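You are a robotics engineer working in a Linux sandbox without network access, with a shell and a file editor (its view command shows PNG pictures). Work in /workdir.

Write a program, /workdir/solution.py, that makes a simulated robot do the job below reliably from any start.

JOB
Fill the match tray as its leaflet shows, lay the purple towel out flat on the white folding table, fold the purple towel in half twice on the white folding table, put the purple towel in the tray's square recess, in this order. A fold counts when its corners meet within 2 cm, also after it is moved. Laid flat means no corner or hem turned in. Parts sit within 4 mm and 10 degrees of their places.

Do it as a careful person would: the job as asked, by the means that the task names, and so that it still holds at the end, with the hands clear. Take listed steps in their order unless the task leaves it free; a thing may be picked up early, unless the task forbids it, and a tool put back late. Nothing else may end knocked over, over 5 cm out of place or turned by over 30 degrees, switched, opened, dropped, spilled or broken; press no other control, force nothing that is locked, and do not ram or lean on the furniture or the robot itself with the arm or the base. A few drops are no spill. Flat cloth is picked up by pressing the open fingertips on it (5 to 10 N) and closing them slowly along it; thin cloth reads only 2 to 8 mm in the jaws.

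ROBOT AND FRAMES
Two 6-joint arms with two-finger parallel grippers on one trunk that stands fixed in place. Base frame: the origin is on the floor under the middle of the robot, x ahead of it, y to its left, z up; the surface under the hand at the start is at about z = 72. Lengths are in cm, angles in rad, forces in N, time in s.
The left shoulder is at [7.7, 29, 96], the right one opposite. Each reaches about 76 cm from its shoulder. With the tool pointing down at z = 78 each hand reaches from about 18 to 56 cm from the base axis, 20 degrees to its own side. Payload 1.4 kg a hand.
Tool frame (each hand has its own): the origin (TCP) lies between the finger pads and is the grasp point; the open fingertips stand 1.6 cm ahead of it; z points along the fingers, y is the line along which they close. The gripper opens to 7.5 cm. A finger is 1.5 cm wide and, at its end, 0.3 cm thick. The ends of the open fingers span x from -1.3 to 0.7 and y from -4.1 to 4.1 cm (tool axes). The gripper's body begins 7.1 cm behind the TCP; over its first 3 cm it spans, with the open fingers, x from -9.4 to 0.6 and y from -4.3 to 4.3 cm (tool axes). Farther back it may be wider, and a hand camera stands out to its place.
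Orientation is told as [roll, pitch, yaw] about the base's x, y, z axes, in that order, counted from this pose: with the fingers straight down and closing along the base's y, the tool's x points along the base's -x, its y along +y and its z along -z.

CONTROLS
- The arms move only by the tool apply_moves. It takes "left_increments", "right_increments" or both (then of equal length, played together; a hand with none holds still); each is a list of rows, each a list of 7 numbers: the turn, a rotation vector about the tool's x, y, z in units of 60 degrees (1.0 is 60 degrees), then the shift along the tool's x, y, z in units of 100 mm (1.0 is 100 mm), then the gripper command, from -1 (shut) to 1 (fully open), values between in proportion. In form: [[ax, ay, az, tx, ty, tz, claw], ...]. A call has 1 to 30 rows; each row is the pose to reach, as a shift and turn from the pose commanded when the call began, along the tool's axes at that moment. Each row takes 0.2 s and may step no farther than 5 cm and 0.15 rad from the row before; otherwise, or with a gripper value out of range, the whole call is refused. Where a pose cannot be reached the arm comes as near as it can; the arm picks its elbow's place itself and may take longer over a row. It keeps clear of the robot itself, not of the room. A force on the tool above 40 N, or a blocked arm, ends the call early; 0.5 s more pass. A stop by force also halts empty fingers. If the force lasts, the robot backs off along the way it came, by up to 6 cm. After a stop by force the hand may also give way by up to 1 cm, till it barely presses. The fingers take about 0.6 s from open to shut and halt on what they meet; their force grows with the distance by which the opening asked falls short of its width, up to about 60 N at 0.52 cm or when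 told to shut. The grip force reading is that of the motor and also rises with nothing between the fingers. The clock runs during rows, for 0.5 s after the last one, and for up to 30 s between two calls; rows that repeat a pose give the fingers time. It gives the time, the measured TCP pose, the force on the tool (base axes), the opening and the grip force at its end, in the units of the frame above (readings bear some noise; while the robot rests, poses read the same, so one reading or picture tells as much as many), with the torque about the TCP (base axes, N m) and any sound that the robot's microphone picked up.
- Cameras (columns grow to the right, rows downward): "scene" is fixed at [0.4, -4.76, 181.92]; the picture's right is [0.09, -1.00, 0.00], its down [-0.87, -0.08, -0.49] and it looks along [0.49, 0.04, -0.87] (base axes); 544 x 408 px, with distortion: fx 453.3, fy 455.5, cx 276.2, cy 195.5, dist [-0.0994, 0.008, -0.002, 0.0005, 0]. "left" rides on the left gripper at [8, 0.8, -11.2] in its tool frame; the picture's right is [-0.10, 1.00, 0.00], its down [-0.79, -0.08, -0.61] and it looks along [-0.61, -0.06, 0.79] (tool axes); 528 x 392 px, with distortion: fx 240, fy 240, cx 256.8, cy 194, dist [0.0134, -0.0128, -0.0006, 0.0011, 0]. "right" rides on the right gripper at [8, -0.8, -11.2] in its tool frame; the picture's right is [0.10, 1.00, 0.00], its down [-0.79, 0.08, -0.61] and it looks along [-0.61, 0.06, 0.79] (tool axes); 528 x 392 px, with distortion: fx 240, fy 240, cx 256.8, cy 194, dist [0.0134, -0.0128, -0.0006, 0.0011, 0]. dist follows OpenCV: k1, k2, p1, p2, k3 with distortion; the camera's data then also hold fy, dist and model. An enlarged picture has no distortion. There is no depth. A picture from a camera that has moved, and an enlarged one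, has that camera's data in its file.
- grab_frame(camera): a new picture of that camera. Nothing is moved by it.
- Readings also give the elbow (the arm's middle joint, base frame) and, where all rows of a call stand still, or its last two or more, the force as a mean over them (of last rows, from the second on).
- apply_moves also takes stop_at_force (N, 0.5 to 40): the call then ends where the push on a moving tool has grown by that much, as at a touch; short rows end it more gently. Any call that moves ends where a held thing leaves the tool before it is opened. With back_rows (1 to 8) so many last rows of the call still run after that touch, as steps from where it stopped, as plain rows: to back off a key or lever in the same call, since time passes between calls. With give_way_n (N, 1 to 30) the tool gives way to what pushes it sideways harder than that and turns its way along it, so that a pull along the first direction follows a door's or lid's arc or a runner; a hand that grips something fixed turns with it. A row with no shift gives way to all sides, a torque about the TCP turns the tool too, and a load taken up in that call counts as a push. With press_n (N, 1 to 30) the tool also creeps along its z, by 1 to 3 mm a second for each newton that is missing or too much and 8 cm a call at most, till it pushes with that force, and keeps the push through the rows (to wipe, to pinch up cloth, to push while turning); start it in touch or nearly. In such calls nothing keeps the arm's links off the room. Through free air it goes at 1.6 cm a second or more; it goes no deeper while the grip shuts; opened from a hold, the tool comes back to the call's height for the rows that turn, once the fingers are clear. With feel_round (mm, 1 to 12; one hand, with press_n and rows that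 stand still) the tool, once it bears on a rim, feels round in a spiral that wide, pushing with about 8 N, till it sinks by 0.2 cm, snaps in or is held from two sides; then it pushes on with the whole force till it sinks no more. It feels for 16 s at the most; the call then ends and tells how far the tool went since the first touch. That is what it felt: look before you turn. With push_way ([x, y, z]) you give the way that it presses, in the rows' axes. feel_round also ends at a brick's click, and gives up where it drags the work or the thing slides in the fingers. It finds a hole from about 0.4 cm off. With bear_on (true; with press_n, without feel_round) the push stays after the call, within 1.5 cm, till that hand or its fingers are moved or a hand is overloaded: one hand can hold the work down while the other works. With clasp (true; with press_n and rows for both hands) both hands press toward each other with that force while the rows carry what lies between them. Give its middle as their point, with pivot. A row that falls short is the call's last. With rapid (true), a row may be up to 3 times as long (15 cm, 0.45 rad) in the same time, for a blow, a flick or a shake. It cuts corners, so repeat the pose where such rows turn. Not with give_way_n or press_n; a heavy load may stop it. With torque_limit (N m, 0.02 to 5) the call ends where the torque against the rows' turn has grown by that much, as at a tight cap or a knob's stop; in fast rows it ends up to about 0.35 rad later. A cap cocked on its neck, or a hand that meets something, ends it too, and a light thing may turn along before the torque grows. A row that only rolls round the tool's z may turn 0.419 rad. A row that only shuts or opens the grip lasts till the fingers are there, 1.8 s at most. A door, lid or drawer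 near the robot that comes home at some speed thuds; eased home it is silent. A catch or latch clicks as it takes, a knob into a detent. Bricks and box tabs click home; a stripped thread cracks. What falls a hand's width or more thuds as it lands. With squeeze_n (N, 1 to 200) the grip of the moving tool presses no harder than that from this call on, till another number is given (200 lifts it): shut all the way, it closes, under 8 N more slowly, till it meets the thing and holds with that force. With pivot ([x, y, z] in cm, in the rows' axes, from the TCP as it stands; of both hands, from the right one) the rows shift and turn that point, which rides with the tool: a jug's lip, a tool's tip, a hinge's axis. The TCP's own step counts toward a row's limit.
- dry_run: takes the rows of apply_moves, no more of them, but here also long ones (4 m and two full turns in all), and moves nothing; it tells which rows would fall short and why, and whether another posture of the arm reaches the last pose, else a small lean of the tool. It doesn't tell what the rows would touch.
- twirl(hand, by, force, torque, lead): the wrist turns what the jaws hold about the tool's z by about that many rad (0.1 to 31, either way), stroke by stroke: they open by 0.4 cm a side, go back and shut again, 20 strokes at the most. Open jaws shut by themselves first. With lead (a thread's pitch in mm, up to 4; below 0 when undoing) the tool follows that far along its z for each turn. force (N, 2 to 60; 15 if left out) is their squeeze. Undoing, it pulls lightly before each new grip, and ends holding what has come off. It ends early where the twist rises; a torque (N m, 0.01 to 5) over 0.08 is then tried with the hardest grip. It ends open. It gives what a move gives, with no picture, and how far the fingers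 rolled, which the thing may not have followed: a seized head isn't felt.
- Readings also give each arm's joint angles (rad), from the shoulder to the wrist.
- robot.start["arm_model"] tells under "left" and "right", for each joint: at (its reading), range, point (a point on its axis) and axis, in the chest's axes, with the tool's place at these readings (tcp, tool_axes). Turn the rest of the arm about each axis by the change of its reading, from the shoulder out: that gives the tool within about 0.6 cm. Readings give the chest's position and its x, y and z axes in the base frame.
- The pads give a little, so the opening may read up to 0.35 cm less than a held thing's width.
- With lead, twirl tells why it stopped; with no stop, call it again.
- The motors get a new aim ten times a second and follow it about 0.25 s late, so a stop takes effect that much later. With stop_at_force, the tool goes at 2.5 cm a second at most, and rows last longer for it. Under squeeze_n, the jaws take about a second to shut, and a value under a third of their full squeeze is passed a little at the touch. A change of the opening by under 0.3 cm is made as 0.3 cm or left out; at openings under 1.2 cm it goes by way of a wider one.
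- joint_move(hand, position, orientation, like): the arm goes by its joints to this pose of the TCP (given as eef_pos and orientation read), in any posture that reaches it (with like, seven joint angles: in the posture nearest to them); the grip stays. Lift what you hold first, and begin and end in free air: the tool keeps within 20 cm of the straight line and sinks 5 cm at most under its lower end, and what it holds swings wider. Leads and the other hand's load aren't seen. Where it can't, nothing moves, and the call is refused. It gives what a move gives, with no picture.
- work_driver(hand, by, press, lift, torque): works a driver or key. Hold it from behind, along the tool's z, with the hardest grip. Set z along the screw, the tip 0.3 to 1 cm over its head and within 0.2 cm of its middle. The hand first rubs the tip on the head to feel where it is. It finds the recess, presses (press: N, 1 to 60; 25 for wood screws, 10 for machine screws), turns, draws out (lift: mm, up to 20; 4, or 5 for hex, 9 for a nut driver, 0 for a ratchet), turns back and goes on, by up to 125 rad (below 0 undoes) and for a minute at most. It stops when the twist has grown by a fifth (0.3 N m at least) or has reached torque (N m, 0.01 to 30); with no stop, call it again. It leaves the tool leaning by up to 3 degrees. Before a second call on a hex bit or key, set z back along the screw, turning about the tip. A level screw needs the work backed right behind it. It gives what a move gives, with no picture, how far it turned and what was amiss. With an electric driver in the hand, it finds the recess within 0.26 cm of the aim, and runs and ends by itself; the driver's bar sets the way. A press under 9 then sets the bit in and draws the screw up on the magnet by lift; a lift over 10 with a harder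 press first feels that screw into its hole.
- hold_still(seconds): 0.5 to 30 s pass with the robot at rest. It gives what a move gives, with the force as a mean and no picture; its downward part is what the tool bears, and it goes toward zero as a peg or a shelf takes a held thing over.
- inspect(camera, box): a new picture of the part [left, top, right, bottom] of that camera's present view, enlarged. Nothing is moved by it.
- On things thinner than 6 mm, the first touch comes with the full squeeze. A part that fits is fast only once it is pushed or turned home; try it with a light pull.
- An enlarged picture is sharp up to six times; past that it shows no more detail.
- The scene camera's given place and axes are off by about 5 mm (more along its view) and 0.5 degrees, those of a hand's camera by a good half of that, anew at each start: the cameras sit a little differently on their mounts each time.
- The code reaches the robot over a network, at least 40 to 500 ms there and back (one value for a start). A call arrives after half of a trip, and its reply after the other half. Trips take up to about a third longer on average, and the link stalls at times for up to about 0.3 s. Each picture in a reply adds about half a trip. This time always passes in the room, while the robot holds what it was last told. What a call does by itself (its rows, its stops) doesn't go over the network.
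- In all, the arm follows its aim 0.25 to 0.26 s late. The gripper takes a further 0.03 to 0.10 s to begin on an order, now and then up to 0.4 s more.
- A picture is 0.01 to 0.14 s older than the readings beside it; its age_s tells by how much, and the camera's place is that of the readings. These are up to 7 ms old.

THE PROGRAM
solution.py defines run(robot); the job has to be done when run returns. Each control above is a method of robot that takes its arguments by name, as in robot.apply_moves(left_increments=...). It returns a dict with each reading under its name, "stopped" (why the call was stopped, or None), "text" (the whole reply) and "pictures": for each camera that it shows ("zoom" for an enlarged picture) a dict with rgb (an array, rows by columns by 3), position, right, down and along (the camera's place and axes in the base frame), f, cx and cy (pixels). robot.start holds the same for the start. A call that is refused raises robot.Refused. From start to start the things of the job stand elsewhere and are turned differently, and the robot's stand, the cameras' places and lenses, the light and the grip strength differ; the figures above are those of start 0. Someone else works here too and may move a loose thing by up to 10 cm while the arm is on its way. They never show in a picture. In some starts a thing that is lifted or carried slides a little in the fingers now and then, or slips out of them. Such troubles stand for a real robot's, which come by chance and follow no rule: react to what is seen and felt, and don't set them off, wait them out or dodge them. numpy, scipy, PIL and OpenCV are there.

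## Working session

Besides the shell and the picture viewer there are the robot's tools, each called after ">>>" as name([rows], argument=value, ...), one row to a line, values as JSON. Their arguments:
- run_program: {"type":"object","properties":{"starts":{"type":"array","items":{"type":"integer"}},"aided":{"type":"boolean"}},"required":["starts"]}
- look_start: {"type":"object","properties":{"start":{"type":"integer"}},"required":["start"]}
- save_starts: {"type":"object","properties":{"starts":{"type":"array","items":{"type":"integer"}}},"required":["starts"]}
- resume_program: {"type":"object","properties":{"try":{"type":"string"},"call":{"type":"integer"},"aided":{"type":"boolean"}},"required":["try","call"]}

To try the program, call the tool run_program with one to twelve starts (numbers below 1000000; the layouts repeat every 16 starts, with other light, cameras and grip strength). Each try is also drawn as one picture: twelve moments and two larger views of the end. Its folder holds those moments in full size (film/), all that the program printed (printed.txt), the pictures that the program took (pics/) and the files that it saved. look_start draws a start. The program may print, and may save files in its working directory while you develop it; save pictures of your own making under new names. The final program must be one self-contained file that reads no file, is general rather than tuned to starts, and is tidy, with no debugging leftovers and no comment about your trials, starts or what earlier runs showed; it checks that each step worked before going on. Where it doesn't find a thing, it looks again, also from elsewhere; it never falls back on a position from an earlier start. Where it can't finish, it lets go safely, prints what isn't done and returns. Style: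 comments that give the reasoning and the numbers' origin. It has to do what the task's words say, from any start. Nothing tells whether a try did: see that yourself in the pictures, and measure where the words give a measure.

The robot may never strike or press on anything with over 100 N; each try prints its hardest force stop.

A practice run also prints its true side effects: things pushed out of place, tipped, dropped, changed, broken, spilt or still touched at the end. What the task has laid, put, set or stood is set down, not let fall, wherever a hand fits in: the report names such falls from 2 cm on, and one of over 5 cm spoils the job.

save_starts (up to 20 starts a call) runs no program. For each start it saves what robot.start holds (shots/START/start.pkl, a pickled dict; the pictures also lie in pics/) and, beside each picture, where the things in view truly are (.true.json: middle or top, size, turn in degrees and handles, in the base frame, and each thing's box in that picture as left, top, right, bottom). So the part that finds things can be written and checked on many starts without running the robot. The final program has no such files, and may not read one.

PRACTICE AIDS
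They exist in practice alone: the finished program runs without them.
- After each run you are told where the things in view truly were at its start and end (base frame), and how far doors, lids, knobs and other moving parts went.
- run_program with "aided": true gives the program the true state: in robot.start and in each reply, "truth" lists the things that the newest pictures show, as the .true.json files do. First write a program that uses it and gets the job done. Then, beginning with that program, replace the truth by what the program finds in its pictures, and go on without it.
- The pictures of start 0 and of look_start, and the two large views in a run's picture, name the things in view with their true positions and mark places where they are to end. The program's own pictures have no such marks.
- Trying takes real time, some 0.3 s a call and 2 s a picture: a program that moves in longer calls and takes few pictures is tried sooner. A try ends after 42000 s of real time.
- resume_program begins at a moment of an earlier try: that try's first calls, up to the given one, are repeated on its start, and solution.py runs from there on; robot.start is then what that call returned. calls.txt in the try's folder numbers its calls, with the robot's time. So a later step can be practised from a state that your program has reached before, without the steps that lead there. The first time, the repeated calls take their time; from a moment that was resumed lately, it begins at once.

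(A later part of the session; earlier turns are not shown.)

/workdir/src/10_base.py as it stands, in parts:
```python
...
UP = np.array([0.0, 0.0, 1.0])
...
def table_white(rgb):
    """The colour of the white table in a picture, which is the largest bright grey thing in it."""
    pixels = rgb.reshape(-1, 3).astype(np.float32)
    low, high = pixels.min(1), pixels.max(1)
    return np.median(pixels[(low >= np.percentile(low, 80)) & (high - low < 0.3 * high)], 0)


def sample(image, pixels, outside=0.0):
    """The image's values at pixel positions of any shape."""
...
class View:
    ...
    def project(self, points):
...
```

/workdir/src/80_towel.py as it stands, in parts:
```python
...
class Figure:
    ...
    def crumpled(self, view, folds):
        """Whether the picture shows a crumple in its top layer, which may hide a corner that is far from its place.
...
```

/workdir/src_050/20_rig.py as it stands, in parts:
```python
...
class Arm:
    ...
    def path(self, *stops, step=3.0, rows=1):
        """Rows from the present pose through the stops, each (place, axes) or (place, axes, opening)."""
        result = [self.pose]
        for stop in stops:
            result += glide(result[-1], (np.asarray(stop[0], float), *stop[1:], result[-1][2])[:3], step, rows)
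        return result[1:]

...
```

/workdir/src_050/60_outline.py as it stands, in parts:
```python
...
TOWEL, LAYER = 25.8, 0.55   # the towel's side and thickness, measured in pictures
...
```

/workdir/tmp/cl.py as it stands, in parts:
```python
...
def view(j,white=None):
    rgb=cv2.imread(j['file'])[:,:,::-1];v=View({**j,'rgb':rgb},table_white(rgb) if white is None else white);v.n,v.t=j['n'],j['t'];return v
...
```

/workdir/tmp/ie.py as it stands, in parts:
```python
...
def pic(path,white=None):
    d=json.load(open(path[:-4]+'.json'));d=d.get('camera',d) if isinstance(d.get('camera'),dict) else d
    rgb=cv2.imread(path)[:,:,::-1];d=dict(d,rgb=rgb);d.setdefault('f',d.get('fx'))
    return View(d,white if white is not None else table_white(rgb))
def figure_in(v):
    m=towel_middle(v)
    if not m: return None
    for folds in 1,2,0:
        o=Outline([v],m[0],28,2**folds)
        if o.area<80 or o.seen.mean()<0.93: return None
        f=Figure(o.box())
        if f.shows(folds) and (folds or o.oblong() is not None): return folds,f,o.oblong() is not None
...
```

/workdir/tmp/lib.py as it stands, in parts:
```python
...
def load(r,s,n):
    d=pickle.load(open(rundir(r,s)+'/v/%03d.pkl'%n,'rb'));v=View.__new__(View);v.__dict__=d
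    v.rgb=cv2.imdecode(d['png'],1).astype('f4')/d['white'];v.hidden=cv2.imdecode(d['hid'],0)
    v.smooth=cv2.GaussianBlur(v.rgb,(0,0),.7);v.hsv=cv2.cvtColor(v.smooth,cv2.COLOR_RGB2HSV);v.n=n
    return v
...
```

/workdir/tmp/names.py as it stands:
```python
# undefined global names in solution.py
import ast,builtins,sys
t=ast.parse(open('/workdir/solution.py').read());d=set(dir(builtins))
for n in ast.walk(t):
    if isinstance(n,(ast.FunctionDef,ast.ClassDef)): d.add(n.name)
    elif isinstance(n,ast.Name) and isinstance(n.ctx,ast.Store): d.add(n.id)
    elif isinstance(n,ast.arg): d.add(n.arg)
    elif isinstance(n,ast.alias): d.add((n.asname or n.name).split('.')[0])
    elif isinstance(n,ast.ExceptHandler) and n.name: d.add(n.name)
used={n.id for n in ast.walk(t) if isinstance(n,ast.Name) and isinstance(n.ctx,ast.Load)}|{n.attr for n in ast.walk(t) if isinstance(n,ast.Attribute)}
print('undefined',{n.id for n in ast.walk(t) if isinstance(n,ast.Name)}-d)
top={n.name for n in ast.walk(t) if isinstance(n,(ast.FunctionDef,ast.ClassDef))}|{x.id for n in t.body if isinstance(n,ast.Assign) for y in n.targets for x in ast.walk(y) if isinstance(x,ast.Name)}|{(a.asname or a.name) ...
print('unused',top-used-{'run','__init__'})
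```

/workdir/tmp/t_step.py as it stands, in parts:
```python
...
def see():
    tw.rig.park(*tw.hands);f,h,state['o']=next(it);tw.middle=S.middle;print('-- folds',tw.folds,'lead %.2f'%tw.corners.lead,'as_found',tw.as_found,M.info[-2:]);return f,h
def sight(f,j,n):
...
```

```bash
cd /workdir && cat > tmp/t_cr.py <<'EOF'
exec(open('/workdir/tmp/ie.py').read().split("if __name__")[0])
from multiprocessing import Pool
def area(f,view,folds):
    cell=.07
    a, b = (np.arange(3 - size / 2, size / 2 - 3, cell) for size in np.mean([f.depths, f.widths], 1))
    pixels = view.project(f.middle + 2 ** folds * LAYER * UP + a[:, None, None] * f.ahead + b[:, None] * f.left)
    slope = gaussian_gradient_magnitude(np.log(sample(view.rgb.mean(2), pixels) + 0.03), 1.6) / cell
    plain = cv2.dilate(sample(view.hidden, pixels, 1), np.ones((25, 25), np.uint8)) == 0
    return (plain & (slope > 0.7)).sum() * cell ** 2, plain.mean()
def job(d):
    out=[]
    if '/v' and os.path.isdir(d+'/v'):
        run,s=int(d.split('/')[-1][:3]),int(d.split('start')[-1]);N=len(glob.glob(d+'/v/*.pkl'));last=None
        for n in range(55,N):
            h=pickle.load(open(d+'/v/%03d.pkl'%n,'rb'))
            if h['dist'].any(): continue
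            v=load(run,s,n);r=figure_in(v) if h['cam']=='scene' or h['tag']=='views_of' else None
            if r:
                t=time.process_time();c=r[1].crumpled(v,r[0]);out.append((s,n,h['cam'],r[0],c,*area(r[1],v,r[0]),time.process_time()-t))
    else:
        ps=sorted(glob.glob(d+'/pics/*.png'),key=lambda p:int(os.path.basename(p).split('_')[0]))
        white=table_white(cv2.imread([p for p in ps if 'scene' in p][0])[:,:,::-1])
        for p,q in zip(ps,ps[1:]):
            if 'scene' in p and 'zoom' in q and int(os.path.basename(q).split('_')[0])>150:
                v=pic(q,white);r=figure_in(v)
                if r: out.append((d[-3:],os.path.basename(q)[:-9],'scene',r[0],r[1].crumpled(v,r[0]),*area(r[1],v,r[0]),0))
    return out
if __name__=='__main__':
    R=sum(Pool(6).map(job,sorted(glob.glob('/workdir/runs/04[5679]_*')+glob.glob('/workdir/runs/050_*'))),[])
    for folds in 0,1,2:
        Q=sorted((r for r in R if r[3]==folds),key=lambda r:-r[5]);print('folds',folds,len(Q),'crumpled',sum(r[4] for r in Q),'cpu',max(r[7] for r in Q))
        for r in Q[:7]: print('  ',r[:5],'%.2f plain %.2f'%r[5:7])
EOF
time python3 tmp/t_cr.py
```

```text
multiprocessing.pool.RemoteTraceback: 
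"""
Traceback (most recent call last):
  File "/workdir/tmp/t_cr.py", line 22, in job
    white=table_white(cv2.imread([p for p in ps if 'scene' in p][0])[:,:,::-1])
                                 ~~~~~~~~~~~~~~~~~~~~~~~~~~~~~~~^^^
IndexError: list index out of range
"""

The above exception was the direct cause of the following exception:

Traceback (most recent call last):
  File "/workdir/tmp/t_cr.py", line 29, in <module>
    R=sum(Pool(6).map(job,sorted(glob.glob('/workdir/runs/04[5679]_*')+glob.glob('/workdir/runs/050_*'))),[])
          ~~~~~~~~~~~^^^^^^^^^^^^^^^^^^^^^^^^^^^^^^^^^^^^^^^^^^^^^^^^^^^^^^^^^^^^^^^^^^^^^^^^^^^^^^^^^^^^
IndexError: list index out of range

real	1m27.501s
user	2m16.231s
sys	0m35.127s
```

```bash
cd /workdir && ls -d runs/04[5-9]_* | tr '\n' ' '; echo; df -h /workdir /tmp | cat; sed -i "s/        white=table_white(cv2.imread(\[p for/        if not ps: return out\n&/" tmp/t_cr.py && time python3 tmp/t_cr.py
```

```text
runs/045_start144 runs/045_start145 runs/045_start146 runs/045_start147 runs/045_start148 runs/045_start149 runs/045_start150 runs/045_start151 runs/045_start152 runs/045_start153 runs/045_start154 runs/045_start155 runs/046_start144 runs/046_start147 runs/046_start148 runs/046_start149 runs/046_start150 runs/046_start152 runs/046_start154 runs/046_start156 runs/046_start157 runs/046_start158 runs/046_start159 runs/046_start160 runs/047_start176 runs/047_start177 runs/047_start179 runs/047_start180 runs/047_start181 runs/047_start183 runs/047_start185 runs/047_start187 runs/047_start188 runs/047_start189 runs/047_start190 runs/047_start191 runs/048_start162 runs/049_start161 runs/049_start163 runs/049_start164 runs/049_start165 runs/049_start166 runs/049_start167 runs/049_start168 runs/049_start169 runs/049_start170 runs/049_start171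 runs/049_start172 runs/049_start173 
Filesystem      Size  Used Avail Use% Mounted on
/dev/vda        252G  6.7G   75G   9% /
/dev/vda        252G  6.7G   75G   9% /
folds 0 77 crumpled 0 cpu 0.020978913000000432
   ('198', '301', 'scene', 0, np.False_) 2.23 plain 1.00
   (179, 117, 'scene', 0, np.False_) 0.10 plain 1.00
   (148, 71, 'scene', 0, np.False_) 0.00 plain 1.00
   (148, 87, 'scene', 0, np.False_) 0.00 plain 1.00
   (148, 103, 'scene', 0, np.False_) 0.00 plain 1.00
   (149, 75, 'scene', 0, np.False_) 0.00 plain 1.00
   (150, 86, 'scene', 0, np.False_) 0.00 plain 1.00
folds 1 93 crumpled 1 cpu 0.01324891000000017
   ('200', '425', 'scene', 1, np.True_) 11.02 plain 1.00
   (150, 94, 'scene', 1, np.False_) 0.67 plain 1.00
   (179, 76, 'left', 1, np.False_) 0.08 plain 1.00
   (148, 79, 'scene', 1, np.False_) 0.00 plain 1.00
   (148, 111, 'scene', 1, np.False_) 0.00 plain 1.00
   (149, 83, 'scene', 1, np.False_) 0.00 plain 1.00
   (152, 81, 'scene', 1, np.False_) 0.00 plain 1.00
folds 2 82 crumpled 0 cpu 0.010501871999999857
   (160, 135, 'scene', 2, np.False_) 0.44 plain 1.00
   ('202', '729', 'scene', 2, np.False_) 0.16 plain 1.00
   (179, 140, 'scene', 2, np.False_) 0.14 plain 1.00
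   ('193', '727', 'scene', 2, np.False_) 0.13 plain 1.00
   ('202', '912', 'scene', 2, np.False_) 0.05 plain 1.00
   (179, 135, 'scene', 2, np.False_) 0.00 plain 1.00
   (148, 120, 'scene', 2, np.False_) 0.00 plain 1.00
real	1m33.010s
user	2m22.832s
sys	0m36.448s
```

```bash
cd /workdir && ls runs/050_start198/pics | sort -n | awk -F_ '$1>=295 && $1<=345' | grep png | tr '\n' ' '; cat runs/050_start198/printed.txt | head -30; python3 - <<'EOF'
import cv2,glob,numpy as np
fs=sorted([f for f in glob.glob('/workdir/runs/050_start198/pics/*.png') if 296<=int(f.split('/')[-1].split('_')[0])<=345 and 'zoom' in f])
print(fs)
ims=[cv2.resize(cv2.imread(f),(560,420)) for f in fs[:4]]
while len(ims)<4: ims.append(ims[0]*0)
cv2.imwrite('/workdir/tmp/a.png',np.vstack([np.hstack(ims[:2]),np.hstack(ims[2:])]))
EOF
```

```text
300_scene.png 301_zoom.png 305_zoom.png 306_zoom.png 322_scene.png 323_zoom.png 327_zoom.png 328_zoom.png 337_zoom.png 338_zoom.png After fold 1 the corners lie 1.0 cm apart, and 1.7 cm are expected in the recess.
After fold 2 the corners lie 1.2 cm apart, and 1.5 cm are expected in the recess.
In the recess the corners lie 1.5 cm apart.
The job is done.
['/workdir/runs/050_start198/pics/301_zoom.png', '/workdir/runs/050_start198/pics/305_zoom.png', '/workdir/runs/050_start198/pics/306_zoom.png', '/workdir/runs/050_start198/pics/323_zoom.png', '/workdir/runs/050_start198/pics/327_zoom.png', '/workdir/runs/050_start198/pics/328_zoom.png', '/workdir/runs/050_start198/pics/337_zoom.png', '/workdir/runs/050_start198/pics/338_zoom.png']
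```

View /workdir/tmp/a.png

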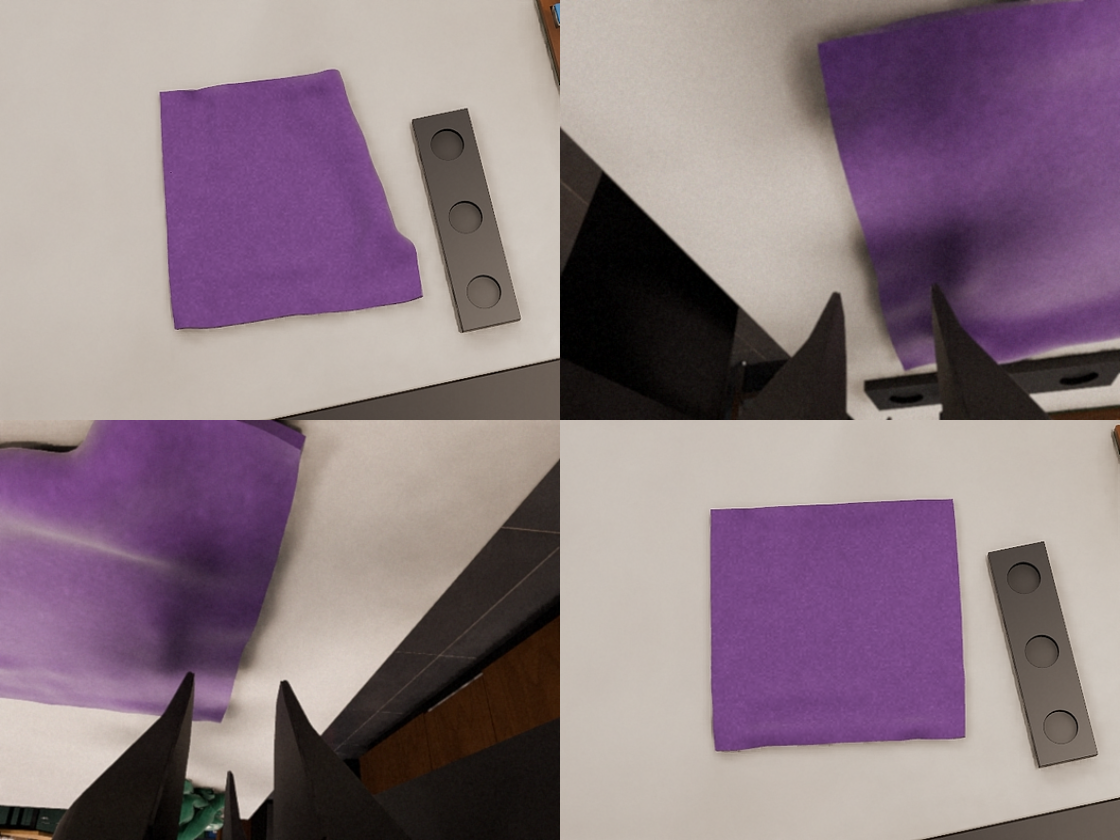

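```bash
cd /workdir && sed -i "s/M.info\[-2:\]);return f,h$/M.info[-2:]);return f,h,[]/" tmp/t_step.py && python3 tmp/names.py; python3 tmp/t_step.py 1 2>&1 | tail -32; sed -n '499p;1106p;1676p;1930p;2205p' solution.py; diff final_long.py solution.py
```

```text
undefined set()
unused set()
-- folds None lead -0.15 as_found True []
-- folds None lead -0.15 as_found False ['x [(90,31)]', '>[(90,31)]']
-- folds None lead -0.15 as_found False ['x [(-90,10)]', '>[(-90,10)]']
-- folds None lead -0.15 as_found False ['x [(-90,18),(90,31)]', '>[(-90,18),(90,31)]']
-- folds 1 lead -0.15 as_found False ['x [(-90,18),(90,31)]', '>[(-90,18),(90,31)]']
After fold 1 the corners lie 3.2 cm apart, and 3.0 cm are expected in the recess.
-- folds 0 lead 0.45 as_found False ['x [(-90,18),(90,31)]', '>[(-90,18),(90,31)]']
-- folds 1 lead 0.45 as_found False ['x [(-90,18),(90,31)]', '>[(-90,18),(90,31)]']
-- folds 0 lead 0.45 as_found False ['x [(-90,18),(90,31)]', '>[(-90,18),(90,31)]']
-- folds 1 lead 0.45 as_found False ['x [(-90,18),(90,31)]', '>[(-90,18),(90,31)]']
After fold 1 the corners lie 1.0 cm apart, and 1.3 cm are expected in the recess.
-- folds 2 lead 0.53 as_found False ['x [(0,10)]', '>[(0,10)]']
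After fold 2 the corners lie 3.4 cm apart, and 3.5 cm are expected in the recess.
-- folds 1 lead 0.53 as_found False ['x [(0,10)]', '>[(0,10)]']
After fold 1 the corners lie 1.0 cm apart, and 1.3 cm are expected in the recess.
-- folds 2 lead 0.53 as_found False ['x [(0,10)]', '>[(0,10)]']
After fold 2 the corners lie 1.0 cm apart, and 1.7 cm are expected in the recess.
In the recess the corners lie 3.8 cm apart.
-- folds 1 lead 0.53 as_found False ['x [(30,18)]', '>[(40,25)]']
After fold 1 the corners lie 1.0 cm apart, and 1.3 cm are expected in the recess.
-- folds 2 lead 0.53 as_found False ['x [(0,10)]', '>[(0,10)]']
After fold 2 the corners lie 1.0 cm apart, and 1.7 cm are expected in the recess.
In the recess the corners lie 1.6 cm apart.
finished 2 {'site': [np.float64(0.19264216380976484), 9, 9], 'x': [np.float64(0.15326246791700604), np.float64(2.146981458361104), np.float64(3.0275723677123674)]}
                     (tcp + R @ [-4.4, 0, -5], tcp + R @ [-4.4, 0, -8], 7.0), (tcp + R @ [0, 4, 1], tcp + R @ [0, -4, 1], 1.5),
        axes = [view.project(centres + BALL * d) - view.project(centres - BALL * d) for d in (across, np.cross(ways, across))]
            if seat_ball(table, arm, part, hold, R_put) if part.ball else seat_in_pocket(table, arm, part, hold, R_put, miss):
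        """The grasp to try next, deeper and with the outer finger higher or lower; None if the jaws hold what they should."""
    rig.move(in_step({arm: (*grasp.pose(axes[arm], openings[-1], HOVER), openings[-1]) for arm, grasp in grasps.items()}, 1.5))
15c15,16
< from scipy.ndimage import gaussian_filter, gaussian_filter1d, maximum_filter1d, median_filter, minimum_filter1d
---
> from scipy.ndimage import (gaussian_filter, gaussian_filter1d, gaussian_gradient_magnitude, maximum_filter1d, median_filter,
>                            minimum_filter1d)
2212c2213
< PATIENCE = 2400     # s on the robot's clock, after which no further round is begun
---
> PATIENCE = 3600     # s on the robot's clock, after which no further round is begun
2254a2256,2268
>     def crumpled(self, view, folds):
>         """Whether the picture shows a crumple in its top layer, which may hide a corner that is far from its place.
> 
>         The outer 3 cm hold the layers' own edges. Inside them, smooth cloth has less than 1 cm2 where the brightness
>         changes by 70 percent per cm; a corner that is pushed back into the face makes about 10 cm2.
>         """
>         cell = 0.07
>         a, b = (np.arange(3 - size / 2, size / 2 - 3, cell) for size in np.mean([self.depths, self.widths], 1))
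>         pixels = view.project(self.middle + 2 ** folds * LAYER * UP + a[:, None, None] * self.ahead + b[:, None] * self.left)
>         slope = gaussian_gradient_magnitude(np.log(sample(view.rgb.mean(2), pixels) + 0.03), 1.6) / cell
>         plain = cv2.dilate(sample(view.hidden, pixels, 1), np.ones((25, 25), np.uint8)) == 0
>         return (plain & (slope > 0.7)).sum() * cell ** 2 > 2.5
> 
2319c2333
<         if seen is None:
---
>         if seen is None or not len(self.hidden):
2322c2336
<         gap = pdist(np.r_[seen, self.covered(self.hidden, seen)]).max(initial=0.0)
---
>         gap = pdist(np.r_[seen, self.covered(self.hidden, seen)]).max()
2367c2381
<         """The towel's figure, if it lies as an oblong, and the holds for spreading it.
---
>         """The towel's figure, if it lies as an oblong, the holds for spreading it, and the pictures that show it.
2391c2405
<                         return figure, holds
---
>                         return figure, holds, views
2397c2411
<         return box if self.folds and outline.seen.mean() > 0.93 and box.shows(self.folds) else figure, holds
---
>         return box if self.folds and outline.seen.mean() > 0.93 and box.shows(self.folds) else figure, holds, views
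2736c2750
<         figure, holds = self.see()
---
>         figure, holds, views = self.see()
2737a2752,2754
>         if self.folds and any(figure.crumpled(view, self.folds) for view in views):
>             print(f'After fold {self.folds} the top layer is crumpled.')
>             self.folds = figure = None
```

```bash
cd /workdir && time python3 tmp/mock.py "[0,1,3,5,7,9]" 2>&1 | tail -20
```

```text
0 tray [ 39.5 -29.9] 0 site [41. 15.] -8 [True, [[22, 0, None], [14, 0, 0], [16, 0, None]], True] 4s ['STOW tilt 0 u -2.9'] [0.27 2.72 9.  ]
1 tray [ 39.5 -34.9] 0 site [40.  9.] 0 [True, [[11, 0, None], [10, 0, 0], [20, 0, None]], True] 5s ['STOW tilt 0 u -2.9'] [0.26 3.05 9.  ]
3 tray [ 34.5 -19.9] 0 site [41. 25.] -8 [True, [[16, 0, None], [6, 0, 8], [12, 0, 0]], True] 4s ['STOW tilt -4 u -1.0'] [0.3  0.76 9.  ]
5 tray [ 34.5 -34.9] 0 site [40. 10.] 0 [True, [[56, 0, None], [48, 0, 0], [38, 0, None]], True] 5s ['STOW tilt -4 u -1.0'] [0.31 0.76 9.  ]
7 tray [ 34.5 -34.9] 0 site [40. 10.] 0 [True, [[18, 0, None], [14, 0, 0], [18, 0, None]], True] 5s ['STOW tilt -4 u -1.0'] [0.32 0.76 9.  ]
9 tray [ 39.5 -29.9] 0 site [43. 17.] -16 [True, [[57, 0, None], [50, 0, 0], [38, 0, None]], True] 4s ['STOW tilt 0 u -3.0'] [0.27 3.05 9.  ]
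real	0m27.210s
user	0m27.302s
sys	0m0.082s
```

```bash
cd /workdir && cat src/[1-9]0_*.py | cmp - solution.py && python3 -m py_compile solution.py && cp solution.py final_051.py && grep -n "PATIENCE =\|def crumpled" solution.py; ls runs | tail -3; ls tmp | grep -i -E "score|corn|sum" 
```

```text
2213:PATIENCE = 3600     # s on the robot's clock, after which no further round is begun
2256:    def crumpled(self, view, folds):
050_start200
050_start201
050_start202
t_corners.py
t_corners2.py
```

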